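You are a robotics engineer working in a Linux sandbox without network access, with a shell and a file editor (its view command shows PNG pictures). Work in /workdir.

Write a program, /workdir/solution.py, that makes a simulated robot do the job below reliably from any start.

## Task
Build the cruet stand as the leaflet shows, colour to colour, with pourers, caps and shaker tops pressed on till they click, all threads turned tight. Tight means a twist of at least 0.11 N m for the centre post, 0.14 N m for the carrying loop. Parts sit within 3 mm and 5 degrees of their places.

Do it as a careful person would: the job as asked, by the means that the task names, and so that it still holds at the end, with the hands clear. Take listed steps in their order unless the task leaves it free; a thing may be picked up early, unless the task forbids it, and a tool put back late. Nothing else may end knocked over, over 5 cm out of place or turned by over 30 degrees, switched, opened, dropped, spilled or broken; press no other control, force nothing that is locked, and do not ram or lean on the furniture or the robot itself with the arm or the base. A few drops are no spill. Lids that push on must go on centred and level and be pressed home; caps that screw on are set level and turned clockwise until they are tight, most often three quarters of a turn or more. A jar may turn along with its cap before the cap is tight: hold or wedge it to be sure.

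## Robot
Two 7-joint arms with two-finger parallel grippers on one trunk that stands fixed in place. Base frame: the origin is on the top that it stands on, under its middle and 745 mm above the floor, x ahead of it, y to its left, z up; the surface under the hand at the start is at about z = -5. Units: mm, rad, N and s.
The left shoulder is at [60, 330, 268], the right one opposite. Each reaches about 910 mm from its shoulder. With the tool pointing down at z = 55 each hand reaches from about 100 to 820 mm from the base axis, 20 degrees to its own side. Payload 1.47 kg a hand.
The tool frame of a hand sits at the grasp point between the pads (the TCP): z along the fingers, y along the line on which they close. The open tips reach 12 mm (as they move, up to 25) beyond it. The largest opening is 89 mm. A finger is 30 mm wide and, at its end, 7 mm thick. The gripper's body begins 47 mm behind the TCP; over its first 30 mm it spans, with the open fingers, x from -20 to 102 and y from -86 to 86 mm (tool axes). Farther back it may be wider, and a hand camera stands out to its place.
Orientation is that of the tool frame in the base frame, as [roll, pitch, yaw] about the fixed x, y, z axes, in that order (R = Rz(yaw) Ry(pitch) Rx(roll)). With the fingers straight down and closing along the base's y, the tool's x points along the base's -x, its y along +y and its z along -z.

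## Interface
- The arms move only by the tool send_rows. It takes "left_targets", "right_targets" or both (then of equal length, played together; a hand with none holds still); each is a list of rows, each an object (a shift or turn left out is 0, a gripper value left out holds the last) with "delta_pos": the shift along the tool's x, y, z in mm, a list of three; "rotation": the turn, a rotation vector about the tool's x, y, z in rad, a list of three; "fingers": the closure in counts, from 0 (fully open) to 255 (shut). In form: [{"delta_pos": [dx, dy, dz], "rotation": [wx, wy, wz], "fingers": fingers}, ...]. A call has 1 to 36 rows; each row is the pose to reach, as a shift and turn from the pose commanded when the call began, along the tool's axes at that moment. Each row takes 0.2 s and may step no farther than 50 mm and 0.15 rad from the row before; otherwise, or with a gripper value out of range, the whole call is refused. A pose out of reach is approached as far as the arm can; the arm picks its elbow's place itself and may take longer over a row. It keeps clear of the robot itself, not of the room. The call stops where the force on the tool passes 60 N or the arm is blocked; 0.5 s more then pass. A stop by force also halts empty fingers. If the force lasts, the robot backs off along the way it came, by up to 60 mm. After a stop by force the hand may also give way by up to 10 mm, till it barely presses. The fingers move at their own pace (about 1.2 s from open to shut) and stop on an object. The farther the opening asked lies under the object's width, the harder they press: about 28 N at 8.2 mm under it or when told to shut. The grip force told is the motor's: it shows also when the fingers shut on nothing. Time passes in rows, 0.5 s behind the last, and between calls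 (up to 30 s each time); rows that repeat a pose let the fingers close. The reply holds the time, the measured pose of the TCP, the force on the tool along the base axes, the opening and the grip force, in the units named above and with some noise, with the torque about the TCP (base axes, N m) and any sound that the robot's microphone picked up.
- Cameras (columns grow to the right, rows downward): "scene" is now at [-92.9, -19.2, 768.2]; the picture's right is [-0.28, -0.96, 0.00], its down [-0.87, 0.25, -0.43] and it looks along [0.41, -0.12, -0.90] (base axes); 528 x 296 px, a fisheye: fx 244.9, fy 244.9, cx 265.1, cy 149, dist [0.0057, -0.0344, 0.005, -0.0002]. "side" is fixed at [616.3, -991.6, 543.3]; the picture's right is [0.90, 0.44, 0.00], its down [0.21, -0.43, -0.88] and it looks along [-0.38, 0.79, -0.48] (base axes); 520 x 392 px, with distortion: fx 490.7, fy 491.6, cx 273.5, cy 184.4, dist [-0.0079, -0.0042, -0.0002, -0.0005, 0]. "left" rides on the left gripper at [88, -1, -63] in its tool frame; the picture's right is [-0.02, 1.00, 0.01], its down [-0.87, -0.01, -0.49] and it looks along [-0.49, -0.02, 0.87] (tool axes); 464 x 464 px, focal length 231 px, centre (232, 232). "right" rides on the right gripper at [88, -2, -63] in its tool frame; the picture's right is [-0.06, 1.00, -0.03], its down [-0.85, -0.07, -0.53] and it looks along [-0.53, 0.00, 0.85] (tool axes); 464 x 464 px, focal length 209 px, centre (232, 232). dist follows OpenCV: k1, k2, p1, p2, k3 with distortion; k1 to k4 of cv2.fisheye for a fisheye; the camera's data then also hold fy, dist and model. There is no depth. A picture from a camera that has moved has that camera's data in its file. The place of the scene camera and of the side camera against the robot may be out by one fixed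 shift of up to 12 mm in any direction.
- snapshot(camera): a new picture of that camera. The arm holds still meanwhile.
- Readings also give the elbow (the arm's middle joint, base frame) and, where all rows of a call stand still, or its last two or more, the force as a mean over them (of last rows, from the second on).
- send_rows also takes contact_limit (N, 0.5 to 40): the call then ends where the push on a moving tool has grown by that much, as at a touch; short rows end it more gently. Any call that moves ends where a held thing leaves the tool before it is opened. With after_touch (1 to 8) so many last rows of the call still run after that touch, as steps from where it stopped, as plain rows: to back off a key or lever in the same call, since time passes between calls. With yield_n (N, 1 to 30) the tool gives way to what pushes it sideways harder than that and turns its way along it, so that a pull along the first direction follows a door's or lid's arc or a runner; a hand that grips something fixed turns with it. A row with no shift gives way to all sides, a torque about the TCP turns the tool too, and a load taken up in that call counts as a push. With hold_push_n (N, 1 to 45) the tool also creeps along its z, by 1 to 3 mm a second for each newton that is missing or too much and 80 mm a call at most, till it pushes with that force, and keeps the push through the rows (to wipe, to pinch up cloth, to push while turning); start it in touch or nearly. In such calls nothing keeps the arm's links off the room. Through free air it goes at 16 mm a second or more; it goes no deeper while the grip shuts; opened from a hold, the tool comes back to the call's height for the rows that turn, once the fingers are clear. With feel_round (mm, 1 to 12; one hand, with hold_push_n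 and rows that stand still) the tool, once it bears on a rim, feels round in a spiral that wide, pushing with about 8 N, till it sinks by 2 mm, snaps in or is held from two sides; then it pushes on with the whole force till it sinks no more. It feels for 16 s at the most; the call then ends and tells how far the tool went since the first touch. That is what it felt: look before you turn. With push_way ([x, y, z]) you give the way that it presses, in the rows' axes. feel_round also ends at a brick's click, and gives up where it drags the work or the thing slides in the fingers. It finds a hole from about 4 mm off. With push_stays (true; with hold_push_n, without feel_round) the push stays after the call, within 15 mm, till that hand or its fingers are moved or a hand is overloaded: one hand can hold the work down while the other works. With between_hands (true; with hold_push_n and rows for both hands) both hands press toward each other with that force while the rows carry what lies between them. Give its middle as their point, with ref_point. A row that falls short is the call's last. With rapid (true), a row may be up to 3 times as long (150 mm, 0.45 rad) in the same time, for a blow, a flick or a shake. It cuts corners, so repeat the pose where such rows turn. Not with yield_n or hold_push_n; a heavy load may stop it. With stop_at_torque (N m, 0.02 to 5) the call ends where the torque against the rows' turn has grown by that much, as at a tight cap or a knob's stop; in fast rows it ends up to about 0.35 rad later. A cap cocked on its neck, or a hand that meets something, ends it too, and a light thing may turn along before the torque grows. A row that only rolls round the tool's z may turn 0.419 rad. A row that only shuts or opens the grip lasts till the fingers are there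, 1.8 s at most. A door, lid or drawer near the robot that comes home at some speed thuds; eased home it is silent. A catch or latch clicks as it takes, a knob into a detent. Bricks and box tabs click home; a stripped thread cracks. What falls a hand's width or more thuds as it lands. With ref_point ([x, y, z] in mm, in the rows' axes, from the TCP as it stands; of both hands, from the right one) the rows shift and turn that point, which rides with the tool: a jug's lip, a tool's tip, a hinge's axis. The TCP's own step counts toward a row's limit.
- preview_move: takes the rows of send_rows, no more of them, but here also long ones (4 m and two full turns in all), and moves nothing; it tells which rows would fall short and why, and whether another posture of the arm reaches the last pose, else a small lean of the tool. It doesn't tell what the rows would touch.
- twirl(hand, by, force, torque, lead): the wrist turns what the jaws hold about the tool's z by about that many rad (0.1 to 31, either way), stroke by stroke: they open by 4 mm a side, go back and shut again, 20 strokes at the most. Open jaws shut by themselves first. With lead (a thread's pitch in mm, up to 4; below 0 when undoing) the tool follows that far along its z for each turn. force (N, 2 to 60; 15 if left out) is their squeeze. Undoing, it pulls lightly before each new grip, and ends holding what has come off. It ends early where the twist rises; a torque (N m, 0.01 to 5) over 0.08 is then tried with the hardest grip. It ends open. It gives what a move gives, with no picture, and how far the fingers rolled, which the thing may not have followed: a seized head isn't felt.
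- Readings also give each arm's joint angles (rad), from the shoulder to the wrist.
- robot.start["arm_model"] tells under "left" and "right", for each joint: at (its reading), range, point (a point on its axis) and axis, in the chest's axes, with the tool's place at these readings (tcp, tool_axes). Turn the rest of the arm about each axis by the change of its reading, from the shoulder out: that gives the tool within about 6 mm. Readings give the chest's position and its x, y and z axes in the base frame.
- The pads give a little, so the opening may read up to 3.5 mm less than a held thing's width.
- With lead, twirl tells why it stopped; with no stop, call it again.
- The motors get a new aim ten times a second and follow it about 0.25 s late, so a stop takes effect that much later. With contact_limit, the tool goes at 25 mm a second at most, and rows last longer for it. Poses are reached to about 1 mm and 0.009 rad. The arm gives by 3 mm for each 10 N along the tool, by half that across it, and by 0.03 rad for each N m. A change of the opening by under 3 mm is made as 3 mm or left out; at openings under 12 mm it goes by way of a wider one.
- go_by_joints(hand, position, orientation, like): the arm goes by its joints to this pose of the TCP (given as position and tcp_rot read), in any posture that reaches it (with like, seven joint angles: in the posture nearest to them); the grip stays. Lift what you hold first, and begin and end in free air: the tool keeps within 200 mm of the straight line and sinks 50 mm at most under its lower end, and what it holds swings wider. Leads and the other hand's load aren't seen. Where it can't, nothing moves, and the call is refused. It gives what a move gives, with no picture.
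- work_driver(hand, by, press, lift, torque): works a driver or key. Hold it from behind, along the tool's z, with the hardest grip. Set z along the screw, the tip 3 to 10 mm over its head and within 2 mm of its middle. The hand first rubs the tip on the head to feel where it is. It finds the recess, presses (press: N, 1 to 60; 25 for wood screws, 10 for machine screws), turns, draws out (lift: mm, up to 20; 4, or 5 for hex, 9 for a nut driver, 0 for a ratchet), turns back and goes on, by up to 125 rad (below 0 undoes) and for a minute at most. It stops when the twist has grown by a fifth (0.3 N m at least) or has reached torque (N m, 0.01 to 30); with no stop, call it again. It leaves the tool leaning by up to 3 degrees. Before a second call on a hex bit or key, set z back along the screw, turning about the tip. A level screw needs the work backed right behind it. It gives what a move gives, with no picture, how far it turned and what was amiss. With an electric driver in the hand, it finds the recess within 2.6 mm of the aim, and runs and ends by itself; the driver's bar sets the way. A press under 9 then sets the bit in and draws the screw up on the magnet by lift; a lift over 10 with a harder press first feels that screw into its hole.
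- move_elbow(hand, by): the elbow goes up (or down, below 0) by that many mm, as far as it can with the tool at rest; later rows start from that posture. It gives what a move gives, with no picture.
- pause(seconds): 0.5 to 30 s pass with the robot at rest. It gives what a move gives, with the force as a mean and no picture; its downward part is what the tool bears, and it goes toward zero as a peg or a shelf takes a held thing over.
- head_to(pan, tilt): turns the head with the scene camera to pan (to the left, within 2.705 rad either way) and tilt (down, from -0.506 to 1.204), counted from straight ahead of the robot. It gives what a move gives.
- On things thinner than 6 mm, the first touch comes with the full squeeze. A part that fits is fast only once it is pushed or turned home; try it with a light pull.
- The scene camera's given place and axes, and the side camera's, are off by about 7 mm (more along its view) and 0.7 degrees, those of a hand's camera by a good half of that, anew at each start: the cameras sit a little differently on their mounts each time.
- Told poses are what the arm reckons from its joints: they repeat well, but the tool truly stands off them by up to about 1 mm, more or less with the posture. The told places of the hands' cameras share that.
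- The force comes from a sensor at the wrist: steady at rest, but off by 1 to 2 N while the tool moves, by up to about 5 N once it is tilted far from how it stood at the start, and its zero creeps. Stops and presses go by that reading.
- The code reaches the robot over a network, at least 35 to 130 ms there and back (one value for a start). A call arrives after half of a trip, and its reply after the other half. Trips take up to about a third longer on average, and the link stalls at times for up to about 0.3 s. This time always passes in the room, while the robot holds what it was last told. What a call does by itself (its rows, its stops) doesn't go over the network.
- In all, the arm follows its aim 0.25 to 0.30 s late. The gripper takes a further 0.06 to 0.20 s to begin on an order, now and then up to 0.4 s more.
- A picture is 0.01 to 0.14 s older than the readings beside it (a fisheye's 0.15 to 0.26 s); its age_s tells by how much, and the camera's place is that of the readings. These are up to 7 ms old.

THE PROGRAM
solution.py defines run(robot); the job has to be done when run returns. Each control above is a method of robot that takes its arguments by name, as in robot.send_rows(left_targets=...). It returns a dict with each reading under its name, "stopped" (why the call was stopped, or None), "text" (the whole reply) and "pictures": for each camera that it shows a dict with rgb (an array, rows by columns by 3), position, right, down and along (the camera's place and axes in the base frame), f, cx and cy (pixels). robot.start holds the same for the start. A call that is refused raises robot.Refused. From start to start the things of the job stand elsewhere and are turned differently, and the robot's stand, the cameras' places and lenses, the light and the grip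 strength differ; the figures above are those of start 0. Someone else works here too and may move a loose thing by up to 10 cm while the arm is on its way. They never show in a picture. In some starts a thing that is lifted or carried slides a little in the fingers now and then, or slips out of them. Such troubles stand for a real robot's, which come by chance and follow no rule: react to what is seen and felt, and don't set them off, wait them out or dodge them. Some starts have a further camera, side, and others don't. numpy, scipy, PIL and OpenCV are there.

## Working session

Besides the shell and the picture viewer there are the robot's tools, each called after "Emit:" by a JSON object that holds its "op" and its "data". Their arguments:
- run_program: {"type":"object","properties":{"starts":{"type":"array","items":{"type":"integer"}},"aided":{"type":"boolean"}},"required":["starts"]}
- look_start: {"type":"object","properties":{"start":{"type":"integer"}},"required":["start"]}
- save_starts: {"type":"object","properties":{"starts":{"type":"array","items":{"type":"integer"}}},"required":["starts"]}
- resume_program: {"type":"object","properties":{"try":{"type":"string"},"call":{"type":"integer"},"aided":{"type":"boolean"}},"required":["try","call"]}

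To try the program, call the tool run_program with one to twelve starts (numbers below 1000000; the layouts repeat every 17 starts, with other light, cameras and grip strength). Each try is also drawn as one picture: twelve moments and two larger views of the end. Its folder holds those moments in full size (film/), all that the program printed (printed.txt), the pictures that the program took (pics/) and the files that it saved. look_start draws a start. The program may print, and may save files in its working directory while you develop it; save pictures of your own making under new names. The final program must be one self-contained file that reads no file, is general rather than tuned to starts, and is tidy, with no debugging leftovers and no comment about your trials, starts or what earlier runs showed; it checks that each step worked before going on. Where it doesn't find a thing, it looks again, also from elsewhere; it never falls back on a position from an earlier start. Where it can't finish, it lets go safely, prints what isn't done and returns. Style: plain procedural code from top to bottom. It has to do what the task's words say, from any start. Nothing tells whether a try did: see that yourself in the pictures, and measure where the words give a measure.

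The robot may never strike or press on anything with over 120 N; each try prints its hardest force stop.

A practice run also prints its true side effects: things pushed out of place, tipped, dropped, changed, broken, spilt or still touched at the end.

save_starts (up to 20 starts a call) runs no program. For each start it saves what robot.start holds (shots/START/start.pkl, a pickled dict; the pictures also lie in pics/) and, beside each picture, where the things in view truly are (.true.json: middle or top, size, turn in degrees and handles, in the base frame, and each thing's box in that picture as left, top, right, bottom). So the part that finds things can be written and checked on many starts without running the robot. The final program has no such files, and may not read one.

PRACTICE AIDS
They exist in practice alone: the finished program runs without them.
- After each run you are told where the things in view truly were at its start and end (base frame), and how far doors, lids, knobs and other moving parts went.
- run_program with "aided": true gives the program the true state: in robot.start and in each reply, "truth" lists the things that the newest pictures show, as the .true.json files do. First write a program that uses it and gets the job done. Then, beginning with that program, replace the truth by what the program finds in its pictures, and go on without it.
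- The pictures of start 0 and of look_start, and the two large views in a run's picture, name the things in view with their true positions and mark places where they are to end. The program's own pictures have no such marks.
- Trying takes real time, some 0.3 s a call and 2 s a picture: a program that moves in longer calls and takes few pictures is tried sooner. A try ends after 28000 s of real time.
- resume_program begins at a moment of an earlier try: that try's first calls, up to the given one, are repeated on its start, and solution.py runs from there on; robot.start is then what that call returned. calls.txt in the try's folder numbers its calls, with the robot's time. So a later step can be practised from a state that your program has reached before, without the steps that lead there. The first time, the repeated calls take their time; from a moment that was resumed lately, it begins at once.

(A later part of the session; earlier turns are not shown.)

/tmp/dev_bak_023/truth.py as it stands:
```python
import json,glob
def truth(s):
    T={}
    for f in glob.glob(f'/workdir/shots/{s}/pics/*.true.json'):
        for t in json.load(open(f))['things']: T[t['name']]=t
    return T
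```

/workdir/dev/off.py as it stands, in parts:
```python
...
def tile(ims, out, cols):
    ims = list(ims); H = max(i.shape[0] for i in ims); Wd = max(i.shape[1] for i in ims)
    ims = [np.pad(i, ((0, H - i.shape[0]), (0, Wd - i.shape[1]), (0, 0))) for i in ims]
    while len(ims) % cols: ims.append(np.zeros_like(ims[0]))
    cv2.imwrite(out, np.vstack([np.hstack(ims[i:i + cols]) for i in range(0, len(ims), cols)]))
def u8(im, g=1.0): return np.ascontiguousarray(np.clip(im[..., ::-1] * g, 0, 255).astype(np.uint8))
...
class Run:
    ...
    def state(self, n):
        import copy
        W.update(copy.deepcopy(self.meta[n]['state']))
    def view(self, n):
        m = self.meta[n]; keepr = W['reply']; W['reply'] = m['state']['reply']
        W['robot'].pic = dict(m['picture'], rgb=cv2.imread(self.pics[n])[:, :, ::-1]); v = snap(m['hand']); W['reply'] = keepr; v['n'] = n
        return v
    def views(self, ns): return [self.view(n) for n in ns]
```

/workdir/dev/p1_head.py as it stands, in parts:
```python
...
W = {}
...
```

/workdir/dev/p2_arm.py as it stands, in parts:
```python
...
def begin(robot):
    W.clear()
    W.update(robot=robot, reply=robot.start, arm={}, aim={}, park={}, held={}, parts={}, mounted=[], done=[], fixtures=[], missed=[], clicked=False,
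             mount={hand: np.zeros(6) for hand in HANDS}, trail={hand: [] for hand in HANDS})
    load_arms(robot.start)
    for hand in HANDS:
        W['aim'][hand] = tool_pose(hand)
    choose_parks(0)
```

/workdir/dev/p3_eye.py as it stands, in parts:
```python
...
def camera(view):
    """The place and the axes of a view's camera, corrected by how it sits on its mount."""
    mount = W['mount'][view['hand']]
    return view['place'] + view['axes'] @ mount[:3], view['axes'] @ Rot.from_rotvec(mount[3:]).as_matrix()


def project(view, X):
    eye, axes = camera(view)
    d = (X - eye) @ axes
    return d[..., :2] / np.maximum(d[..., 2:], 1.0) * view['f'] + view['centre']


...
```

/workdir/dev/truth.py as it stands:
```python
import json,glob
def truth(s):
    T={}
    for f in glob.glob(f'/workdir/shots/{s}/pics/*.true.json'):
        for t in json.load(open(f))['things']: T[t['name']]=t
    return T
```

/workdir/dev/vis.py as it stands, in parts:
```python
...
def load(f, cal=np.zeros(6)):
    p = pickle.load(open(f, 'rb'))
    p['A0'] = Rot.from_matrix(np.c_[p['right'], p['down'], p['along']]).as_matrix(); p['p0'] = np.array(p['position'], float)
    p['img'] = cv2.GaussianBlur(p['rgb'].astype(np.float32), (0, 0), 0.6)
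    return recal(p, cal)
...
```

```bash
cd /workdir/dev && grep -A22 "poke" ../runs/025_start47/log.txt | head -30 | cut -c1-420; grep -B1 -A12 "poke" ../runs/025_start42/log.txt | head -40 | cut -c1-300; python - <<'E'
import pickle
for s in (45,47,42):
    f=open(f'/workdir/runs/025_start{s}/views.pkl','rb'); v=[]
    while True:
        try: v.append(pickle.load(f))
        except EOFError: break
    for x in v:
        if x['state']['held']:
            print(s, x['hand'], x['state']['reply'][x['hand']+'_joint angles']); break
E
```

```text
[140.5 211] poke 0 0 3.26 [0. 0. 0.]
[141.9 212]    . left [307.5 276.5 125.6] e [0. 0. 0.] F [ 0.2 -0.1 -0.1] T [0.02 0.03 0.  ] w 29.6 0.1
[143.1 213]    . left [307.7 276.5 125.5] e [-0.08  0.02 -0.1 ] F [0.  0.2 0. ] T [-0.03  0.    0.  ] w 29.6 0.1
[144.5 214]    . left [307.6 276.6 125.5] e [-0.18  0.12 -0.1 ] F [0. 0. 0.] T [-0.01  0.01  0.  ] w 11.9 27.9
[146.7 216]    . left [307.8 276.5 125.1] e None F [-1.2  1.6  5.8] T [ 0.18 -0.08 -0.01] w 11.9 28.0 left hand out of reach, approached as far as the arm can: row 6 (row 6: joint 2, 7 at its end (1 is at the shoulder); short by 0.0 mm and 0.122 rad)
[148.6 218]    . left [307.5 276.6 125.1] e [-0.3  0.1  0. ] F [ 0.2  0.  -0.1] T [ 0.    0.03 -0.01] w 29.6 0.1
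[149.9 218]    . left [307.6 274.6 123.7] e [-0.18 -1.88 -1.4 ] F [0.1 0.2 0. ] T [-0.03  0.02  0.  ] w 29.6 0.1
[151.3 220]    . left [308.1 274.9 123.6] e [ 0.5  0.3 -0.1] F [ 2.4  0.7 -0.1] T [-0.01 -0.05  0.01] w 11.9 28.0
[152.1 221]    . left [308.1 274.9 123.6] e None F [2.3 0.7 0. ] T [-0.01 -0.06  0.  ] w 11.9 27.9 left hand out of reach, approached as far as the arm can: row 1 (row 1: joint 2, 7 at its end (1 is at the shoulder); short by 0.0 mm and 0.157 rad)
[153.3 222]    . left [307.1 274.7 123.6] e [-1.  -0.2  0. ] F [0. 0. 0.] T [-0.01  0.   -0.01] w 29.6 0.1
[154.7 222]    . left [307.2 275.  124.7] e [-0.58 -1.48  1.1 ] F [ 0.1 -0.1 -0.7] T [0.   0.02 0.  ] w 29.6 0.0
[156.1 223]    . left [307.9 275.1 124.6] e [ 0.12 -1.38  1.  ] F [ 3.2 -0.2 -0.4] T [ 0.   -0.04 -0.01] w 11.9 28.2
[156.8 224]    . left [307.9 275.1 124.6] e None F [ 3.3 -0.1 -0.4] T [-0.01 -0.02  0.  ] w 11.9 28.1 left hand out of reach, approached as far as the arm can: row 1 (row 1: joint 2, 7 at its end (1 is at the shoulder); short by 0.0 mm and 0.157 rad)
[158.2 225]    . left [307.  275.  124.3] e [-0.9 -0.1 -0.3] F [ 0.   0.1 -0.3] T [-0.02  0.   -0.01] w 29.6 0.0
[159.6 226]    . left [306.2 275.  124.5] e [-1.58 -1.48  0.2 ] F [ 0.   0.2 -0.4] T [-0.03  0.   -0.01] w 29.6 0.1
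[161.0 227]    . left [307.7 275.6 125.5] e [-0.08 -0.88  1.2 ] F [ 5.4  1.  -0.4] T [-0.01 -0.01 -0.01] w 11.9 27.8
[161.8 228]    . left [307.6 275.6 125.5] e None F [ 5.4  0.9 -0.4] T [ 0.    0.   -0.01] w 11.9 27.6 left hand out of reach, approached as far as the arm can: row 1 (row 1: joint 2, 7 at its end (1 is at the shoulder); short by 0.0 mm and 0.157 rad)
[163.4 229]    . left [307.7 275.6 125.4] e [ 0.1  0.  -0.1] F [ 0.3  0.1 -0.4] T [-0.02  0.05 -0.01] w 29.6 0.2
[164.8 230]    . left [306.1 274.5 125.2] e [-1.68 -1.98 -0.2 ] F [ 0.   0.3 -0.3] T [-0.05  0.   -0.01] w 29.6 0.0
[166.2 231]    . left [307.7 275.3 125. ] e [ 1.6  0.8 -0.2] F [5.5 1.  0.1] T [ 0.02 -0.06 -0.01] w 11.9 28.0
[167.0 232]    . left [307.7 275.3 125. ] e None F [5.5 1.  0.1] T [ 0.02 -0.06 -0.01] w 11.9 28.3 left hand out of reach, approached as far as the arm can: row 1 (row 1: joint 2, 7 at its end (1 is at the shoulder); short by 0.0 mm and 0.157 rad)
[168.6 233]    . left [307.7 275.3 124.9] e [ 0.   0.  -0.1] F [ 0.1 -0.1  0.1] T [ 0.01  0.01 -0.01] w 29.6 0.1
[169.8 234]    . left [306.3 275.5 126.1] e [-1.48 -0.98  1.2 ] F [-0.1  0.  -0.2] T [ 0.   -0.01  0.  ] w 29.6 0.0
[136.0 190]    . right [ 269.9 -183.2  135.1] e [0.07 0.7  9.68] F [-0.9  0.4  0.6] T [ 0.   -0.05  0.  ] w 12.0 27.6 stopped in row 2 (right hand): the force on the tool changed by as much as was asked; the commanded pose now lies on the row's line, as far along as the tool got
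[136.0 190] poke 0 0 3.68 [0. 0. 0.]
[137.2 191]    . right [ 269.5 -183.9  135.1] e [-0.4 -0.7  0. ] F [ 0.  -0.1  0.1] T [0.02 0.   0.01] w 29.6 0.1
[140.4 193]    . right [ 270.2 -184.5  135. ] e [ 0.35 -1.06 -0.1 ] F [ 0.3 -0.2  0.1] T [0.03 0.05 0.  ] w 29.6 0.0
[141.8 194]    . right [ 269.7 -184.4  134.9] e [-0.15 -0.96 -0.2 ] F [-2.   0.6  0.5] T [-0.01  0.11  0.01] w 12.0 28.0
[146.4 199]    . right [ 270.4 -181.9  134.6] e None F [-5.4  4.1  6.2] T [-0.01  0.11  0.01] w 12.0 27.4
[148.1 201]    . right [ 270.3 -181.8  134.6] e [-0.1  0.1  0. ] F [0. 0. 0.] T [0.   0.01 0.01] w 29.6 0.1
[151.3 202]    . right [ 269.5 -185.9  131.4] e [-0.35 -2.46 -3.2 ] F [0. 0. 0.] T [0. 0. 0.] w 29.6 0.0
[152.7 204]    . right [ 269.7 -185.9  131.2] e [ 0.2  0.  -0.2] F [ 1.5 -0.2  0.1] T [ 0.02 -0.01  0.01] w 12.0 28.2
[158.5 211]    . right [ 271.7 -181.8  130.7] e None F [2.3 8.9 4.6] T [0.17 0.15 0.02] w 12.0 27.4
[160.1 213]    . right [ 271.7 -181.7  130.6] e [ 0.   0.1 -0.1] F [ 0.2 -0.2  0.3] T [0.03 0.04 0.  ] w 29.6 0.0
[163.3 214]    . right [ 267.4 -188.   126.7] e [-2.45 -4.56 -3.9 ] F [ 0.  -0.2  0.1] T [0.04 0.01 0.  ] w 29.6 0.0
[164.8 216]    . right [ 269.4 -187.5  127. ] e [2.  0.5 0.3] F [ 5.  -0.2  0.2] T [ 0.02 -0.06 -0.02] w 12.0 28.2
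[172.2 225]    . right [ 272.5 -183.   127.3] e None F [9.  5.7 6.1] T [0.01 0.1  0.03] w 12.0 28.2
--
[373.4 496]    . left [ 321.8 -186.7   70.3] e [ 0.11 -0.58  5.61] F [0.  0.8 0.4] T [-0.1  -0.01  0.  ] w 27.5 27.6 stopped in row 2 (left hand): the force on the tool changed by as much as was asked; the commanded pose now lies on the row's line, as far along as the tool got
[373.4 496] poke 0 0 -0.39 [0. 0. 0.]
[374.4 497]    . left [ 321.8 -186.8   70.2] e [ 0.  -0.1 -0.1] F [ 0.   0.5 -0.2] T [-0.08  0.    0.  ] w 36.8 0.0
[375.4 498]    . left [ 321.5 -186.   105.8] e [-0.47  0.45  0.5 ] F [ 0.   0.5 -0.2] T [-0.07  0.    0.  ] w 36.8 0.2
[376.8 499]    . left [ 308.4 -157.3  260.3] e [ 0.34 -0.02  0.3 ] F [ 0.1  0.5 -0.6] T [-0.12 -0.02 -0.04] w 36.8 0.1
[378.0 499]    . left [ 249.5 -168.5  185.7] e [0.49 0.02 0.3 ] F [ 0.   0.4 -0.9] T [-0.12 -0.03 -0.06] w 36.8 0.0
[379.6 500]    . left [ 249.3 -168.3  185.3] e [ 0.29  0.22 -0.1 ] F [ 0.   0.3 -0.5] T [-0.1  -0.03 -0.04] w 88.8 0.1
[379.6 501]    snap 38 left
[381.6 502]    . left [ 333.2 -140.4  260.1] e [-0.22 -0.01  0.1 ] F [-0.1  0.7  0.1] T [-0.09  0.01  0.08] w 88.8 0.0
[382.7 503]    . left [ 367.2 -124.7  117.9] e [-0.84 -0.33 -0.38] F [-0.2  0.7 -0.6] T [-0.1   0.09  0.12] w 88.8 0.1
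[382.7 503]    snap 39 left
[382.7 504] base 0.58 [ 0.4  -0.57 -0.93] -5.84
[382.7 504] plate 0.66 [ 0.02  0.85 28.49] 112.98
[382.7 505] INSPECT plate 0.59 [ 0.04  0.83 -1.77] 0.29 [38, 39]
--
[413.5 535]    . right [ 270.7 -181.3  150.1] e [0.09 0.11 6.52] F [-0.3  0.2  0.6] T [0.02 0.01 0.02] w 23.1 28.1 stopped in row 3 (right hand): the force on the tool changed by as much as was asked; the commanded pose now lies on the row's line, as far along as the tool got
[413.5 535] poke 0 0 0.52 [0. 0. 0.]
[414.6 536]    . right [ 270.6 -181.3  150. ] e [-0.1  0.  -0.1] F [ 0.  -0.1  0. ] T [ 0.02 -0.03  0.01] w 31.3 0.1
[415.8 537]    . right [ 271.2 -181.5  194.7] e [ 0.31 -0.35 -0.4 ] F [ 0.1 -0.3 -0.1] T [0.04 0.01 0.01] w 31.3 0.1
[416.9 537]    . right [ 270.7 -181.4  241.2] e [ 0.48  0.25 -0.41] F [ 0.3 -0.3  0.1] T [0.05 0.03 0.  ] w 31.3 0.1
[418.6 538]    . right [ 270.7 -181.3  241.1] e [ 0.48  0.35 -0.51] F [ 0.4 -0.4  0. ] T [0.06 0.05 0.  ] w 88.4 0.0
[418.6 539]    snap 44 right
[420.5 540]    . right [ 295.5 -223.9  231.8] e [ 0.45 -0.33 -0.04] F [-0.3 -0.2  0.4] T [-0.01 -0.07  0.  ] w 88.4 0.0
[420.5 540]    snap 45 right
[420.5 540] base 0.49 [-0.45  0.34 -0.2 ] -5.89
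45 left [0.583, -0.117, 0.234, 2.389, 0.031, 0.866, 0.941]
47 left [1.005, -0.955, -0.775, 2.827, -0.663, 1.187, -2.791]
42 right [-0.024, -0.843, 0.613, 2.813, 0.496, 1.129, 1.819]
```

```bash
cd /workdir/dev && sed -n '/^def twist/,/^def screw_on/p' /tmp/dev_bak_023/p8_job.py; python - <<'E'
import pickle, numpy as np
np.set_printoptions(suppress=True, precision=3)
s=pickle.load(open('/workdir/shots/0/start.pkl','rb'))
for h in ('left','right'):
    m=s['arm_model'][h]
    print(h, np.array(m['axis']), np.array(m['range']).T, m['at'], m['tool_axes'])
E
cat off.py; grep -A40 "poke" ../runs/023_start35/log.txt | head -40 | cut -c1-200
```

```text
def twist(hand, angle, step, push, **options):
    """Turns the tool clockwise about the upright, pushing down so that the base doesn't turn along. True if the torque stopped it."""
    down, count = -W['aim'][hand][1][2], int(np.ceil(angle / step))
    rows = [dict(rotation=(down * angle * (k + 1) / count).tolist()) for k in range(count)]
    reply = W['robot'].send_rows(**{hand + '_targets': rows}, hold_push_n=push, push_way=down.tolist(), **options)
    return 'torque' in (take_reply(hand, reply, None)['stopped'] or '')


def run_down(hand, name, width):
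    """Spins a thread down from above in half turns, till it binds."""
    q, yaw = joints(hand), bearing(tool_pose(hand)[1][:, 0])
    for _ in range(dict(post=11, loop=18)[name]):
        back = q[6] + yaw - bearing(tool_pose(hand)[1][:, 0])
        set_opening(hand, width)
        if not swing_to(hand, np.r_[q[:6], (back + 2.95) % np.pi - 2.95]):
            break
        set_opening(hand, 0)
        if opening(hand) < 2:
            break
        if twist(hand, np.pi, 0.16, 6, stop_at_torque=0.06):
            return True
    return False


def tighten(hand, name, ahead):
    """Grips a part whose axis lies ahead of the TCP, and turns it on in small steps till it is tight."""
    def felt():
        return W['reply'][hand + '_wrist_torque'][2] - ahead / 1000 * np.cross(tool_pose(hand)[1][:, 2], force(hand))[2]

    twists = [felt()]
    set_opening(hand, 0)
    for k in range(14 if opening(hand) > 2 else 0):
        twist(hand, 0.05, 0.025, 12 + k, ref_point=[0, 0, ahead])
        twists.append(felt())
        log('twist', twists[-1] - twists[0])  # DEV
        if np.mean(twists[-2:]) - twists[0] > TWISTS[name]:
            return True
    return False


def screw_on(hand, name):
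left [[ 0.     0.    -1.   ]
 [-0.866  0.5    0.   ]
 [ 0.081  0.14  -0.987]
 [-0.211  0.97   0.12 ]
 [-0.911 -0.24   0.336]
 [-0.254  0.967  0.   ]
 [ 0.001 -0.     1.   ]] [[-3.054 -2.025 -3.054 -0.052 -3.054 -1.658 -3.054]
 [ 3.054  2.059  3.054  3.159  3.054  3.107  3.054]] [-1.0472, -0.16266, 0.83968, 2.02476, 0.12793, 1.22941, 2.88398] [[-1.0, 0.0004, 0.0009], [0.0004, 1.0, 0.0002], [-0.0009, 0.0002, -1.0]]
right [[ 0.     0.     1.   ]
 [-0.804  0.595  0.   ]
 [-0.193 -0.261  0.946]
 [-0.625  0.776  0.087]
 [ 0.763  0.63  -0.142]
 [-0.637  0.771  0.   ]
 [ 0.     0.    -1.   ]] [[-3.054 -2.025 -3.054 -0.052 -3.054 -1.658 -3.054]
 [ 3.054  2.059  3.054  3.159  3.054  3.107  3.054]] [0.9341, -0.33091, -0.27, 2.03313, -0.08762, 1.42873, -2.45009] [[-1.0, 0.0012, 0.0], [0.0011, 1.0, 0.0001], [0.0, 0.0001, -1.0]]
# offline harness: loads the program's parts and replays saved pictures
import pickle, glob, os, sys, time
os.chdir('/workdir/dev')
for _f in ['p1_head.py', 'p2_arm.py'] + sorted(glob.glob('p[3-9]*.py')):
    exec(compile(open(_f).read(), _f, 'exec'))
from truth import truth
np.set_printoptions(suppress=True, linewidth=220, precision=2)
def log(*a): print(*[round(float(x), 2) if isinstance(x, (float, np.floating)) else x for x in a])
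def log_reply(*a): pass
def keep(*a, **k): pass
class Fake:
    def snapshot(self, camera): return {'pictures': {camera: self.pic}}
def boot(s):
    r = Fake(); r.start = pickle.load(open(f'/workdir/shots/{s}/start.pkl', 'rb')); begin(r)
def old_view(f):
    p = pickle.load(open(f, 'rb')); W['robot'].pic = p; rep = dict(W['reply']); W['reply'] = rep
    for h in HANDS:
        if 'q' in p:
            tcp, axes = forward(h, p['q'][h])[:2]
            rep[h + '_joint angles'] = p['q'][h]; rep[h + '_position'] = tcp[0]; rep[h + '_tcp_rot'] = Rot.from_matrix(axes[0]).as_euler('xyz')
    h = p['cam']
    rep[h + '_position'] = p['tcp']; rep[h + '_tcp_rot'] = Rot.from_matrix(p['R']).as_euler('xyz'); rep[h + '_width'] = p.get('width', 88.8)
    return snap(h)
def tile(ims, out, cols):
    ims = list(ims); H = max(i.shape[0] for i in ims); Wd = max(i.shape[1] for i in ims)
    ims = [np.pad(i, ((0, H - i.shape[0]), (0, Wd - i.shape[1]), (0, 0))) for i in ims]
    while len(ims) % cols: ims.append(np.zeros_like(ims[0]))
    cv2.imwrite(out, np.vstack([np.hstack(ims[i:i + cols]) for i in range(0, len(ims), cols)]))
def u8(im, g=1.0): return np.ascontiguousarray(np.clip(im[..., ::-1] * g, 0, 255).astype(np.uint8))
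def overlay(shape, p, R, views, size=240, gain=1.4, margin=1.25):
    ims = []
    for v in views:
        X, T, outer = outline(shape, (camera(v)[0] - p) @ R); px = project(v, X @ R.T + p); c = (px.max(0) + px.min(0)) / 2
        s = size / max(30, np.ptp(px, axis=0).max() * margin)
        M = np.array([[s, 0, size / 2 - c[0] * s], [0, s, size / 2 - c[1] * s]])
        im = cv2.warpAffine(u8(v['rgb'], gain), M, (size, size), flags=cv2.INTER_CUBIC)
        for q, ou in zip(px * s + M[:, 2], outer): cv2.circle(im, tuple(np.round(q * 4).astype(int)), 3, (0, 255, 0) if ou else (255, 0, 255), -1, cv2.LINE_AA, 2)
        ims.append(np.ascontiguousarray(im[::-1, ::-1]))
    return ims
def cal0():
    W['mount']['right']=np.array([-0.84,2.08,1.18,.9,.16,.23])/[1,1,1,200,200,200];W['mount']['left']=np.array([-2.38,2.57,2.52,2.05,-1.01,-1.03])/[1,1,1,200,200,200]
    W['board']=(np.array([285.7,-157.2,19.9]),turn(UP,np.radians(3.5)))
TN={'post':'centre post','plate':'ring plate','sleeve':'wooden sleeve','loop':'carrying loop','black cruet':'soy cruet','blue cruet':'vinegar cruet','red cruet':'chilli cruet','yellow cruet':'sesame cruet','green shaker':'pepper shaker','orange shaker':'spice shaker'}
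def terr(T,name,p,R):
    t=T.get(TN.get(name,name.replace(' cap',' spout cap')))
    return np.nan if t is None else np.linalg.norm((p+KINDS[kind_of(name)]['height']/2*R[:,2]-t['centre'])[:2])
class Run:
    def __init__(self, d):
        self.d = d = d if '/' in d else sorted(glob.glob(f'/workdir/runs/{d}' if '_' in d else f'/workdir/runs/*_start{d}'))[-1]
        self.s = int(d.split('start')[-1].split('_')[0]); self.meta = [None]
        with open(d + '/views.pkl', 'rb') as f:
            while True:
                try: self.meta.append(pickle.load(f))
                except EOFError: break
        pics = sorted(glob.glob(d + '/pics/*_left.png') + glob.glob(d + '/pics/*_right.png'), key=lambda f: int(os.path.basename(f).split('_')[0]))
        self.pics = [None] + pics[-(len(self.meta) - 1):]
        boot(self.s if os.path.exists(f'/workdir/shots/{self.s}/start.pkl') else 0)
    def state(self, n):
        import copy
        W.update(copy.deepcopy(self.meta[n]['state']))
    def view(self, n):
        m = self.meta[n]; keepr = W['reply']; W['reply'] = m['state']['reply']
        W['robot'].pic = dict(m['picture'], rgb=cv2.imread(self.pics[n])[:, :, ::-1]); v = snap(m['hand']); W['reply'] = keepr; v['n'] = n
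        return v
    def views(self, ns): return [self.view(n) for n in ns]
[137.5 189] poke 0 0 3.85 [0. 0. 0.]
[139.0 190]    . left [306.6 169.8 134.5] e [-0.1  0.   0. ] F [-0.4  0.   0.3] T [-0.01 -0.07  0.01] w 29.9 0.0
[143.3 193]    . left [306.7 169.5 134.9] e [-0.16  0.    0.33] F [-0.3  0.2  0.1] T [-0.04 -0.04  0.  ] w 29.9 0.0
[144.8 195]    . left [306.6 169.5 134.9] e [-0.26  0.    0.33] F [-0.8  0.3  0. ] T [-0.03 -0.01 -0.01] w 12.1 28.5
[152.4 206]    . left [306.8 170.3 134.1] e None F [0.9 4.5 6.5] T [ 0.02 -0.1   0.03] w 12.1 27.7 left hand out of reach, approached as far as the arm can: row 19 (row 19: joint 2, 7 at its end (1 is
[154.5 209]    . left [306.7 170.3 134.1] e [-0.1  0.   0. ] F [-0.2  0.   0. ] T [-0.01 -0.03  0.  ] w 29.9 0.0
[157.2 210]    . left [307.7 169.4 134.5] e [ 0.84 -0.09 -0.07] F [-0.1 -0.1  0.2] T [ 0.01 -0.01  0.  ] w 29.9 0.1
[158.6 212]    . left [307.2 169.8 134.4] e [ 0.34  0.31 -0.17] F [-2.2  1.6  0.2] T [0.01 0.   0.  ] w 12.1 28.1
[164.7 220]    . left [307.1 170.4 134. ] e None F [-0.2  7.1  8.4] T [ 0.07 -0.05  0.  ] w 12.1 28.2 left hand out of reach, approached as far as the arm can: row 17 (row 17: joint 2, 7 at its end (1
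[166.3 222]    . left [307.  170.5 134. ] e [-0.1  0.1  0. ] F [-0.4  0.   0. ] T [-0.01 -0.06  0.  ] w 29.9 0.2
[169.0 224]    . left [306.2 169.5 133.8] e [-0.66  0.01 -0.77] F [-0.4  0.1 -0.1] T [-0.02 -0.05  0.  ] w 29.9 0.0
[170.5 225]    . left [306.6 169.3 135.1] e [-0.26 -0.19  0.53] F [-0.2  0.   0.1] T [-0.02 -0.04  0.01] w 12.1 27.5
[176.1 238]    . left [307.5 171.  134.8] e None F [0.7 6.3 5.4] T [ 0.25 -0.12 -0.01] w 12.1 27.6 left hand out of reach, approached as far as the arm can: row 17 (row 17: joint 2, 7 at its end (1 is
[178.0 241]    . left [307.4 171.2 134.8] e [-0.1  0.2  0. ] F [-0.3  0.1 -0.1] T [-0.02 -0.03  0.  ] w 29.9 0.0
[180.7 242]    . left [307.2 169.1 134.5] e [ 0.34 -0.39 -0.07] F [-0.1  0.1  0.2] T [-0.02 -0.01  0.01] w 29.9 0.1
[182.1 244]    . left [307.  169.3 134.6] e [ 0.14 -0.19  0.03] F [-0.4  0.2 -0.1] T [-0.01 -0.03  0.01] w 12.1 27.3
[188.0 254]    . left [307.8 171.  134.1] e None F [2.3 6.  7.4] T [ 0.02 -0.13  0.01] w 12.1 27.7 left hand out of reach, approached as far as the arm can: row 16 (row 16: joint 2, 7 at its end (1 is
[189.6 255]    . left [307.7 171.2 134.1] e [-0.1  0.2  0. ] F [-0.2  0.1 -0.1] T [-0.02 -0.04  0.  ] w 29.9 0.0
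[192.3 257]    . left [306.6 169.9 134.9] e [-0.26  0.41  0.33] F [-0.4  0.  -0.1] T [-0.01 -0.06  0.01] w 29.9 0.0
[193.8 259]    . left [307.1 169.5 135. ] e [0.24 0.01 0.43] F [ 0.5 -0.8 -0.2] T [ 0.   -0.07  0.02] w 12.1 27.6
[199.0 267]    . left [307.7 171.3 134.4] e None F [2.8 6.9 7.6] T [ 0.19 -0.16 -0.02] w 12.1 27.8 left hand out of reach, approached as far as the arm can: row 17 (row 17: joint 2, 7 at its end (1 is
[200.9 269]    . left [307.7 171.5 134.4] e [0.  0.2 0. ] F [-0.3  0.1 -0.2] T [-0.02 -0.04  0.  ] w 29.9 0.1
[203.6 271]    . left [307.  169.2 134.5] e [ 0.14 -0.29 -0.07] F [-0.2  0.1  0.1] T [-0.02 -0.02  0.  ] w 29.9 0.1
[205.0 272]    . left [307.1 169.2 134.7] e [ 0.24 -0.29  0.13] F [0.1 0.  0. ] T [-0.01 -0.04  0.  ] w 12.1 27.8
[210.6 282]    . left [308.1 169.9 134.2] e None F [4.9 3.7 6.6] T [ 0.16 -0.16  0.  ] w 12.1 27.7 left hand out of reach, approached as far as the arm can: row 17 (row 17: joint 2, 7 at its end (1 is
[212.7 285]    . left [308.1 169.9 134.2] e [0. 0. 0.] F [-0.3  0.  -0.1] T [ 0.   -0.04  0.01] w 29.9 0.0
[215.4 287]    . left [307.3 168.9 135. ] e [ 0.44 -0.59  0.43] F [-0.3  0.  -0.1] T [-0.01 -0.04  0.01] w 29.9 0.0
[217.1 288]    . left [307.9 168.6 135.5] e [ 1.04 -0.89  0.93] F [ 2.  -1.6 -0.1] T [-0.05 -0.05  0.01] w 12.1 27.7
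[221.9 296]    . left [308.4 169.5 134.9] e None F [6.4 2.2 5. ] T [-0.08 -0.08  0.03] w 12.1 28.3 left hand out of reach, approached as far as the arm can: row 17 (row 17: joint 2, 7 at its end (1 is
[224.0 298]    . left [308.4 169.6 134.9] e [0.  0.1 0. ] F [-0.3 -0.1  0. ] T [ 0.01 -0.04  0.  ] w 29.9 0.0
[226.7 300]    . left [307.4 169.7 134.6] e [0.54 0.21 0.03] F [-0.3  0.  -0.2] T [ 0.   -0.04  0.  ] w 29.9 0.0
[228.1 301]    . left [308.2 169.1 134.7] e [ 1.34 -0.39  0.13] F [ 2.4 -1.8  0. ] T [-0.07 -0.08  0.02] w 12.1 28.2
[229.5 303]    . left [308.2 169.2 134.6] e None F [0.  0.1 0.4] T [ 0.04 -0.06 -0.06] w 12.1 27.6 stopped in row 4 (left hand): the torque grew by the amount asked; the commanded pose is now the meas
[230.8 305]    . left [308.2 169.2 134.5] e [ 0.   0.  -0.1] F [-0.3 -0.1 -0.2] T [ 0.   -0.04  0.  ] w 29.9 0.1
[232.2 305]    . left [308.  169.7 204.8] e [-0.19  0.21  0.2 ] F [-0.4  0.  -0.3] T [ 0.   -0.06  0.  ] w 29.9 0.0
[233.7 306]    . left [308.  169.6 204.5] e [-0.19  0.11 -0.1 ] F [-0.5  0.1 -0.2] T [-0.02 -0.07  0.01] w 32.8 0.0
[236.3 308]    . left [414.7  47.6 518.7] e [ 0.08 -0.14 -0.04] F [-0.1 -0.1 -0.4] T [ 0.02 -0.03  0.03] w 32.8 0.1
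[238.7 310]    . left [283.7  84.8 165.2] e [0.06 0.08 0.54] F [-0.1  0.2  0.1] T [-0.07  0.03 -0.07] w 32.8 0.1
[239.9 310]    . left [299.4 141.3  83.6] e [0.72 0.45 0.33] F [-0.2  0.3  0.1] T [-0.08  0.03 -0.07] w 32.8 0.1
[241.9 312]    . left [304.1 160.6  55.2] e [0.15 0.11 0.42] F [-0.1  0.1  0.3] T [-0.08  0.05 -0.07] w 32.8 0.1
```

```bash
cd /workdir/dev; grep -h -A1 "refused\|no route" ../runs/025_start4*/log.txt | cut -c1-400; awk '/== loop 0/,/== loop 1/' ../runs/025_start44/log.txt | cut -c1-230
```

```text
[792.5 1047] refused right [-0.6  -0.74 -0.    2.81 -2.08 -0.45 -1.14] [-0.5  -0.36 -0.09  2.6  -1.28  0.08 -1.44] it found no way there; nothing moved
[794.6 1049]    . right [ 419.9 -618.3  123.2] e [-0.08 -0.06 -0.52] F [ 0.6 -0.4 -0.5] T [ 0.06  0.09 -0.02] w 39.7 26.6
--
[842.7 1095] no route left [ 0.12 -0.07  0.01  2.48  0.35  1.18  0.48] [ 1.27  0.1   0.11  2.14 -0.67  0.62 -1.87]
[842.7 1096] no route left [ 0.12 -0.07  0.01  2.48  0.35  1.18  0.48] [ 1.15  0.05  0.17  2.23 -0.57  0.44 -2.22]
[842.7 1097] grip green shaker ('left', -30, 0, 0.3, 0.6, 5.5) [0.48 0.19 0.08 2.17 0.5  1.1  0.78]
--
[870.9 1128] no route left [ 0.52  0.19  0.08  2.15 -0.22  1.3  -0.3 ] [ 0.83  0.12  0.57  2.13 -0.74  0.66 -1.82]
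[875.8 1134]    . left [ 213.4 -200.6  413.4] e [-0.26 -0.41  0.53] F [-0.2  0.3 -1. ] T [-0.13 -0.02 -0.08] w 39.3 28.0
--
[1047.7 1183] refused left [ 0.26 -1.3   1.19  2.84 -2.39 -0.71 -2.6 ] [ 0.21 -1.25  0.77  2.57 -2.76 -0.96 -2.65] it found no way there; nothing moved
[1047.7 1183] == black cap 1
--
[1615.1 1906] refused right [-0.3  -0.55  0.3   2.47 -1.92 -0.63 -0.85] [ 0.04 -0.28  0.23  2.38 -1.3  -0.07 -0.56] it found no way there; nothing moved
[1615.1 1906] refused right [-0.07 -0.45  0.16  2.43 -2.02 -0.58 -0.84] [ 0.04 -0.28  0.23  2.38 -1.3  -0.07 -0.56] it found no way there; nothing moved
[1617.2 1909]    . right [508.  -66.1 312.8] e [-0.01  0.17  0.39] F [ 3.2 -1.1 -1.2] T [0.16 0.15 0.29] w 42.0 26.9
--
[1214.7 1412] refused left [-0.01 -0.56  1.03  2.79 -2.63 -0.72  1.07] [-0.06 -0.32  0.87  2.14 -2.8  -1.17 -0.65] it found no way there; nothing moved
[1214.7 1412] refused left [ 0.26 -0.79  1.07  2.84 -2.58 -0.69  0.79] [-0.06 -0.32  0.87  2.14 -2.8  -1.17 -0.65] it found no way there; nothing moved
[1217.5 1414]    . left [411.  -51.2 275.3] e [-0.58 -0.37  0.1 ] F [-1.  -0.1  0.3] T [ 0.01 -0.04  0.06] w 88.8 0.0
[327.4 392] == loop 0
[327.4 392] grip loop ('right', -60, 0, 0.9, 3.2, 4.6) [-0.67  0.29  0.25  2.27  0.28  1.29 -2.82]
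[330.1 394]    . right [ 333.3 -361.4  100.9] e [-0.15  0.44  0.  ] F [ 0.5 -0.1 -0.2] T [0.01 0.09 0.02] w 88.9 0.1
[330.1 394]    snap 44 right
[332.2 395]    . right [ 336.6 -371.6  100.4] e [ 0.36  0.67 -0.5 ] F [-0.5  0.6  1.2] T [-0.02 -0.12  0.04] w 88.9 0.0
[332.2 396]    snap 45 right
[332.2 396] measured loop 0.0 0.52 0.0 [ 323.86 -359.33   21.33] [ 0.78 -0.56 -0.28] [-2.95 -3.21  1.43] [44, 45]
[332.2 396] grip loop ('right', -68, 0, 1.6, 4.3, 5.8) [ 1.51 -0.91 -1.77  2.27 -0.53  1.41 -2.28]
[334.3 397]    . right [ 336.5 -371.6  100.3] e [ 0.26  0.67 -0.6 ] F [-0.6  0.6  1.2] T [-0.02 -0.13  0.04] w 36.3 0.0
[337.1 399]    . right [ 352.7 -381.1   69.2] e [-0.07  0.29 -0.51] F [ 1.3 -0.4 -0.6] T [0.07 0.2  0.06] w 36.3 0.0
[337.1 399]    snap 46 right
[337.1 399] still there loop 0.33
[339.3 400]    . right [ 335.5 -368.4   42. ] e [-0.07 -0.11 -0.19] F [ 1.5 -0.4 -0.5] T [0.07 0.23 0.08] w 36.3 0.1
[340.7 402]    . right [ 335.2 -368.2   41.9] e [-0.37  0.09 -0.29] F [ 1.4  0.  -0.2] T [0.07 0.24 0.08] w 26.0 28.3
[341.7 403]    . right [ 335.8 -368.2   82.6] e [0.23 0.09 0.41] F [ 1.3 -0.5 -1. ] T [0.08 0.21 0.05] w 26.0 28.2
[343.1 405]    . right [ 366.6 -356.5  157.2] e [-0.42  0.16 -0.18] F [-0.1  0.2  0.3] T [ 0.   -0.05  0.01] w 26.0 27.8
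[344.5 406]    . right [ 375.1 -310.2  204.5] e [-0.67  0.53 -0.22] F [-0.9  0.8  1.4] T [ 0.04 -0.15  0.08] w 26.0 28.1
[346.0 408]    . right [ 361.8 -244.1  209.5] e [-0.55  0.24  0.38] F [-0.7  1.4  2.1] T [ 0.18 -0.03  0.04] w 26.0 27.6
[348.1 410]    . right [ 327.4 -175.1  182.2] e [ 0.73 -0.93 -0.07] F [0.1 1.7 1.9] T [ 0.21  0.13 -0.15] w 26.0 27.7
[348.1 411]    snap 47 right
[348.1 411] in hand loop -1.5 0.37
[349.0 412]    . right [ 327.3 -175.   182.2] e [ 0.63 -0.83 -0.07] F [0.  1.6 2. ] T [ 0.21  0.13 -0.14] w 26.0 27.4
[351.3 415]    . right [ 327.5 -174.5  163.3] e [ 0.83 -0.33 13.03] F [0.  1.6 2.2] T [ 0.22  0.15 -0.14] w 26.0 27.3 stopped in row 9 (right hand): the force on the tool changed by as much as was asked; the commanded pose now lie
[352.4 416]    . right [ 327.4 -174.4  163.3] e [ 0.73 -0.23 13.03] F [0.  1.9 2.6] T [ 0.19  0.13 -0.15] w 26.0 28.0 stopped in row 2 (right hand): the force on the tool changed by as much as was asked; the commanded pose now lie
[352.4 416] poke 0 0 7.03 [0. 0. 0.]
[353.4 418]    . right [ 327.4 -174.4  163.2] e [ 0.   0.  -0.1] F [0.  1.7 2.4] T [ 0.2   0.14 -0.15] w 32.8 0.1
[354.4 419]    . right [ 308.3 -147.7  176.5] e [-0.86 -0.05 -0.1 ] F [0.1 1.8 2.5] T [ 0.22  0.14 -0.15] w 32.8 0.0
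[355.7 421]    . right [ 308.2 -147.7  176.3] e [-0.96 -0.05 -0.3 ] F [0.1 1.6 2.3] T [ 0.21  0.13 -0.15] w 51.9 0.1
[358.0 422]    . right [ 325.3 -169.4  379.4] e [ 0.27  0.69 -0.6 ] F [-0.7  1.   2. ] T [ 0.07 -0.09  0.04] w 51.9 0.0
[359.6 423]    . right [ 340.1 -193.5  238.6] e [ 0.08  0.33 -0.56] F [ 0.2 -0.2  0. ] T [0.01 0.03 0.01] w 51.9 0.2
[361.6 424]    . right [ 339.5 -193.7  203.7] e [-0.52  0.13 -0.46] F [ 0.2 -0.2  0.1] T [ 0.04  0.04 -0.01] w 51.9 0.0
[362.9 425]    . right [ 339.6 -193.7  204. ] e [-0.42  0.13  0.3 ] F [ 0.2 -0.2  0.1] T [0.04 0.04 0.  ] w 51.9 0.2
[364.5 426]    . right [ 339.7 -193.6  203.6] e [-0.32  0.23 -0.1 ] F [ 0.4 -0.2  0.2] T [ 0.04  0.06 -0.01] w 0.0 18.4
[366.1 427]    . right [ 339.6 -193.6  203.5] e [-0.42  0.23 -0.2 ] F [ 0.3 -0.2  0.2] T [ 0.04  0.05 -0.01] w 51.7 0.0
[367.6 428]    . right [ 339.5 -193.7  273.3] e [-0.52  0.13 -0.4 ] F [ 0.1 -0.2  0. ] T [ 0.02  0.02 -0.01] w 51.7 0.1
[369.7 429]    . right [ 345.3 -251.   379.9] e [-0.05  0.71 -0.1 ] F [ 1.2 -0.5 -0.9] T [0.11 0.21 0.05] w 51.7 0.0
[372.1 430]    . right [ 339.9 -306.3  166. ] e [-0.12  0.41 -0.51] F [ 3.2 -1.2 -2.3] T [0.37 0.31 0.39] w 51.7 0.0
[373.9 431]    . right [ 339.9 -306.3  166.1] e [-0.12  0.41 -0.41] F [ 3.3 -1.1 -2.3] T [0.36 0.32 0.4 ] w 88.9 0.0
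[373.9 432]    snap 48 right
[375.9 433]    . right [ 338.4 -229.   380.4] e [-0.28  0.5   0.4 ] F [0.1 0.  0. ] T [ 0.01  0.02 -0.01] w 88.9 0.0
[378.2 434]    . right [ 315.5 -152.1  226.4] e [-0.16 -0.45  0.12] F [-0.4  0.7  1.4] T [ 0.01 -0.02  0.  ] w 88.9 0.1
[378.2 434]    snap 49 right
[378.2 435] base 0.47 [ 0.07 -0.    0.26] 4.0
[378.2 435] plate 0.71 [-0.61  0.55 30.37] -54.37
[378.2 436] INSPECT loop 0.11 [1.83 0.58 1.48] 0.2 [48, 49]
[382.0 438]    . right [ 292.2 -487.   448.8] e [ 1.1   1.25 -1.2 ] F [ 0.3 -0.2  0.2] T [ 0.03  0.05 -0.01] w 88.9 0.1
[385.4 440]    . left [396.2 -96.3 165.9] e [-0.32 -0.21 -0.61] F [ 0.3  0.9 -0.2] T [-0.11  0.05  0.04] w 88.9 0.0
[385.4 440]    snap 50 left
[388.3 442]    . left [ 247.6 -140.5  320.2] e [-0.5   0.23  0.14] F [-0.4 -0.4 -0.4] T [ 0.03 -0.05  0.04] w 88.9 0.0
[389.4 443]    . left [ 297.7 -168.9  225.7] e [-0.2   0.58 -0.58] F [ 0.4 -0.5  0. ] T [0.06 0.06 0.03] w 88.9 0.0
[389.4 443]    snap 51 left
[389.4 443] base 0.59 [-0.02  0.63  0.25] 3.99
[389.4 444] plate 0.67 [-0.54  0.33 29.95] -54.47
[389.4 444] INSPECT loop 0.13 [-5.33 -1.78  0.11] 0.18 [50, 51]
[389.4 444] == loop 1
```

View /workdir/runs/025_start44/film.png

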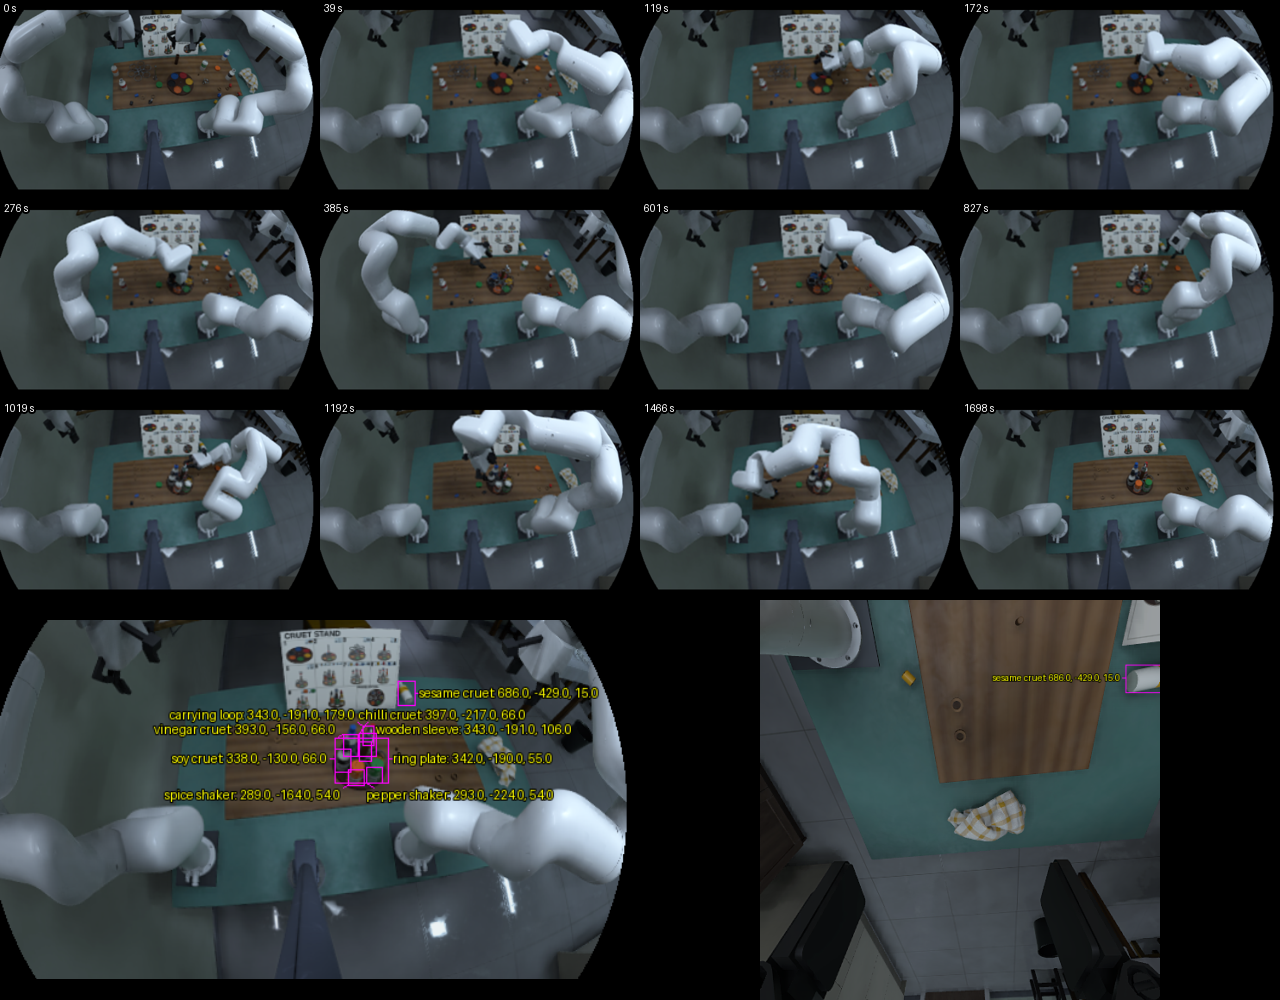

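```bash
cd /workdir/dev && grep "measured yellow cruet\|leaflet\|calibrated" ../runs/025_start44/log.txt | cut -c1-200; cat ov.py; cat mont.py | head -30; ls ../runs/025_start44/pics | sed -n '1,8p'
```

```text
[40.6 30] calibrated [ 339.3  -194.67   19.54] 4.01 0.62 [ 3.13 -0.87  9.05  1.13 -0.71  0.13] [-0.12  0.3   0.82  0.22 -1.07  0.08]
[61.9 47] calibrated [ 339.29 -194.7    19.78] [ 3.12 -0.23  8.83  1.54 -0.69 -0.09] [-0.2   0.57  0.6   0.26 -1.02  0.09]
[61.9 47] leaflet 8
[108.0 192] calibrated [ 339.3  -194.71   19.67] [ 3.72 -0.6   8.75  1.3  -1.1  -0.19] [-0.32  0.44  0.63  0.22 -0.94  0.12]
[765.0 915] measured yellow cruet 0.0 0.71 0.0 [ 635.74 -437.58   15.47] [ 0.99  0.16 -0.  ] [-7.87 -2.05  0.22] [81, 82]
[771.5 921] measured yellow cruet 0.0 0.67 0.0 [ 635.46 -437.07   14.66] [0.99 0.15 0.  ] [-0.21  0.02 -0.67] [83, 84]
[777.6 926] measured yellow cruet 0.0 0.7 0.0 [ 635.78 -437.02   14.77] [ 0.99  0.16 -0.  ] [0.26 0.41 0.03] [85, 86]
[785.9 933] measured yellow cruet 0.0 0.7 0.0 [ 635.87 -436.96   14.77] [0.99 0.16 0.  ] [0.07 0.17 0.03] [87, 88]
[793.9 940] measured yellow cruet 0.0 0.69 0.0 [ 635.74 -436.8    14.36] [0.99 0.16 0.  ] [-0.12  0.11 -0.39] [89, 90]
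[802.6 947] measured yellow cruet 0.0 0.7 0.0 [ 635.71 -436.93   14.62] [0.99 0.16 0.  ] [-0.02 -0.23  0.22] [91, 92]
[810.8 954] measured yellow cruet 0.0 0.71 0.0 [ 635.64 -436.74   14.63] [ 0.99  0.16 -0.  ] [-0.06  0.19 -0.03] [93, 94]
[818.8 961] measured yellow cruet 0.0 0.71 0.0 [ 635.93 -436.94   14.52] [ 0.99  0.16 -0.  ] [ 0.3  -0.28 -0.1 ] [95, 96]
from off import *
# ov.py run cols scale n n n ... : pictures with the outlines of all known parts (state at that snap)
r=Run(sys.argv[1]); cols=int(sys.argv[2]); sc=float(sys.argv[3]); ims=[]
for a in sys.argv[4:]:
    n=int(a.rstrip('x')); r.state(n); v=r.view(n); im=cv2.resize(u8(255*(v['rgb']/255)**0.7),None,fx=sc,fy=sc,interpolation=cv2.INTER_CUBIC)
    things=[(RIMS,*W['base'])] if 'base' in W else []
    held={g['name']:h for h,g in W['held'].items()}
    for name,part in W['parts'].items(): things.append((KINDS[kind_of(name)]['shape'],)+(held_pose(held[name]) if name in held else (part['p'],part['R'])))
    for shape,p,R in things if not a.endswith('x') else []:
        if (p-camera(v)[0])@camera(v)[1][:,2]<20: continue
        X,T,o=outline(shape,(camera(v)[0]-p)@R)
        for q in (project(v,X@R.T+p)+0.5)*sc-0.5:
            if abs(q).max()<3000: cv2.circle(im,tuple(np.round(q*4).astype(int)),1,(0,255,0),-1,cv2.LINE_8,2)
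    im=np.ascontiguousarray(im[::-1,::-1]); cv2.putText(im,str(n),(4,14),0,0.5,(0,255,255),1); ims.append(im)
tile(ims,'/tmp/m.png',cols)
import sys, pickle, cv2, numpy as np
# usage: mont.py out cols scale [rot] files...
out, cols, sc = sys.argv[1], int(sys.argv[2]), float(sys.argv[3])
fs = sys.argv[4:]; rot=False; crop=None
if fs[0]=='rot': rot=True; fs=fs[1:]
if fs[0].startswith('crop='): crop=list(map(int,fs[0][5:].split(','))); fs=fs[1:]
ims=[]
for f in fs:
    im = pickle.load(open(f,'rb'))['rgb'][:,:,::-1].copy() if f.endswith('pkl') else cv2.imread(f)
    if crop: im=im[crop[1]:crop[3],crop[0]:crop[2]]
    if rot: im=im[::-1,::-1].copy()
    im=cv2.resize(im,None,fx=sc,fy=sc,interpolation=cv2.INTER_CUBIC)
    cv2.putText(im,f.split('/')[-1][:-4],(4,14),0,0.5,(0,255,255),1)
    ims.append(im)
H=max(i.shape[0] for i in ims); W=max(i.shape[1] for i in ims)
ims=[np.pad(i,((0,H-i.shape[0]),(0,W-i.shape[1]),(0,0))) for i in ims]
while len(ims)%cols: ims.append(np.zeros_like(ims[0]))
cv2.imwrite(out,np.vstack([np.hstack(ims[i:i+cols]) for i in range(0,len(ims),cols)]))
000_left.json
000_left.png
000_right.json
000_right.png
000_scene.json
000_scene.png
000_side.json
000_side.png
```

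```bash
cd /workdir/dev && cat > ob.py <<'E'
from off import *
# ob.py run cols scale n n n ... : pictures with the fixture blocks drawn
r=Run(sys.argv[1]); cols=int(sys.argv[2]); sc=float(sys.argv[3]); ims=[]
import itertools
for a in sys.argv[4:]:
    n=int(a); r.state(n); v=r.view(n); im=cv2.resize(u8(255*(v['rgb']/255)**0.7),None,fx=sc,fy=sc,interpolation=cv2.INTER_CUBIC)
    for b in W['fixtures']:
        C=np.array(list(itertools.product((-1,1),repeat=3)))
        for c0,c1 in itertools.combinations(C,2):
            if np.abs(c0-c1).sum()==2:
                X=(np.linspace(c0,c1,60)*b['half'])@b['axes'].T+b['middle']; X=X[(X-camera(v)[0])@camera(v)[1][:,2]>10]
                for q in (project(v,X)+0.5)*sc-0.5:
                    if abs(q).max()<3000: cv2.circle(im,tuple(np.round(q*4).astype(int)),2,(0,255,0),-1,cv2.LINE_8,2)
    im=np.ascontiguousarray(im[::-1,::-1]); cv2.putText(im,str(n),(4,14),0,0.5,(0,255,255),1); ims.append(im)
tile(ims,'/tmp/m.png',cols)
E
python ob.py 025_start44 3 1 81 82 84 86 88 && python - <<'E'
import cv2, numpy as np
a=cv2.imread('/tmp/m.png'); b=cv2.imread('/workdir/runs/025_start44/pics/000_side.png'); b=cv2.resize(b[20:330,210:520],(464,464),interpolation=cv2.INTER_CUBIC)
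a[464:,928:]=b; cv2.imwrite('/tmp/m.png',a)
E
```

```text
(no output)
```

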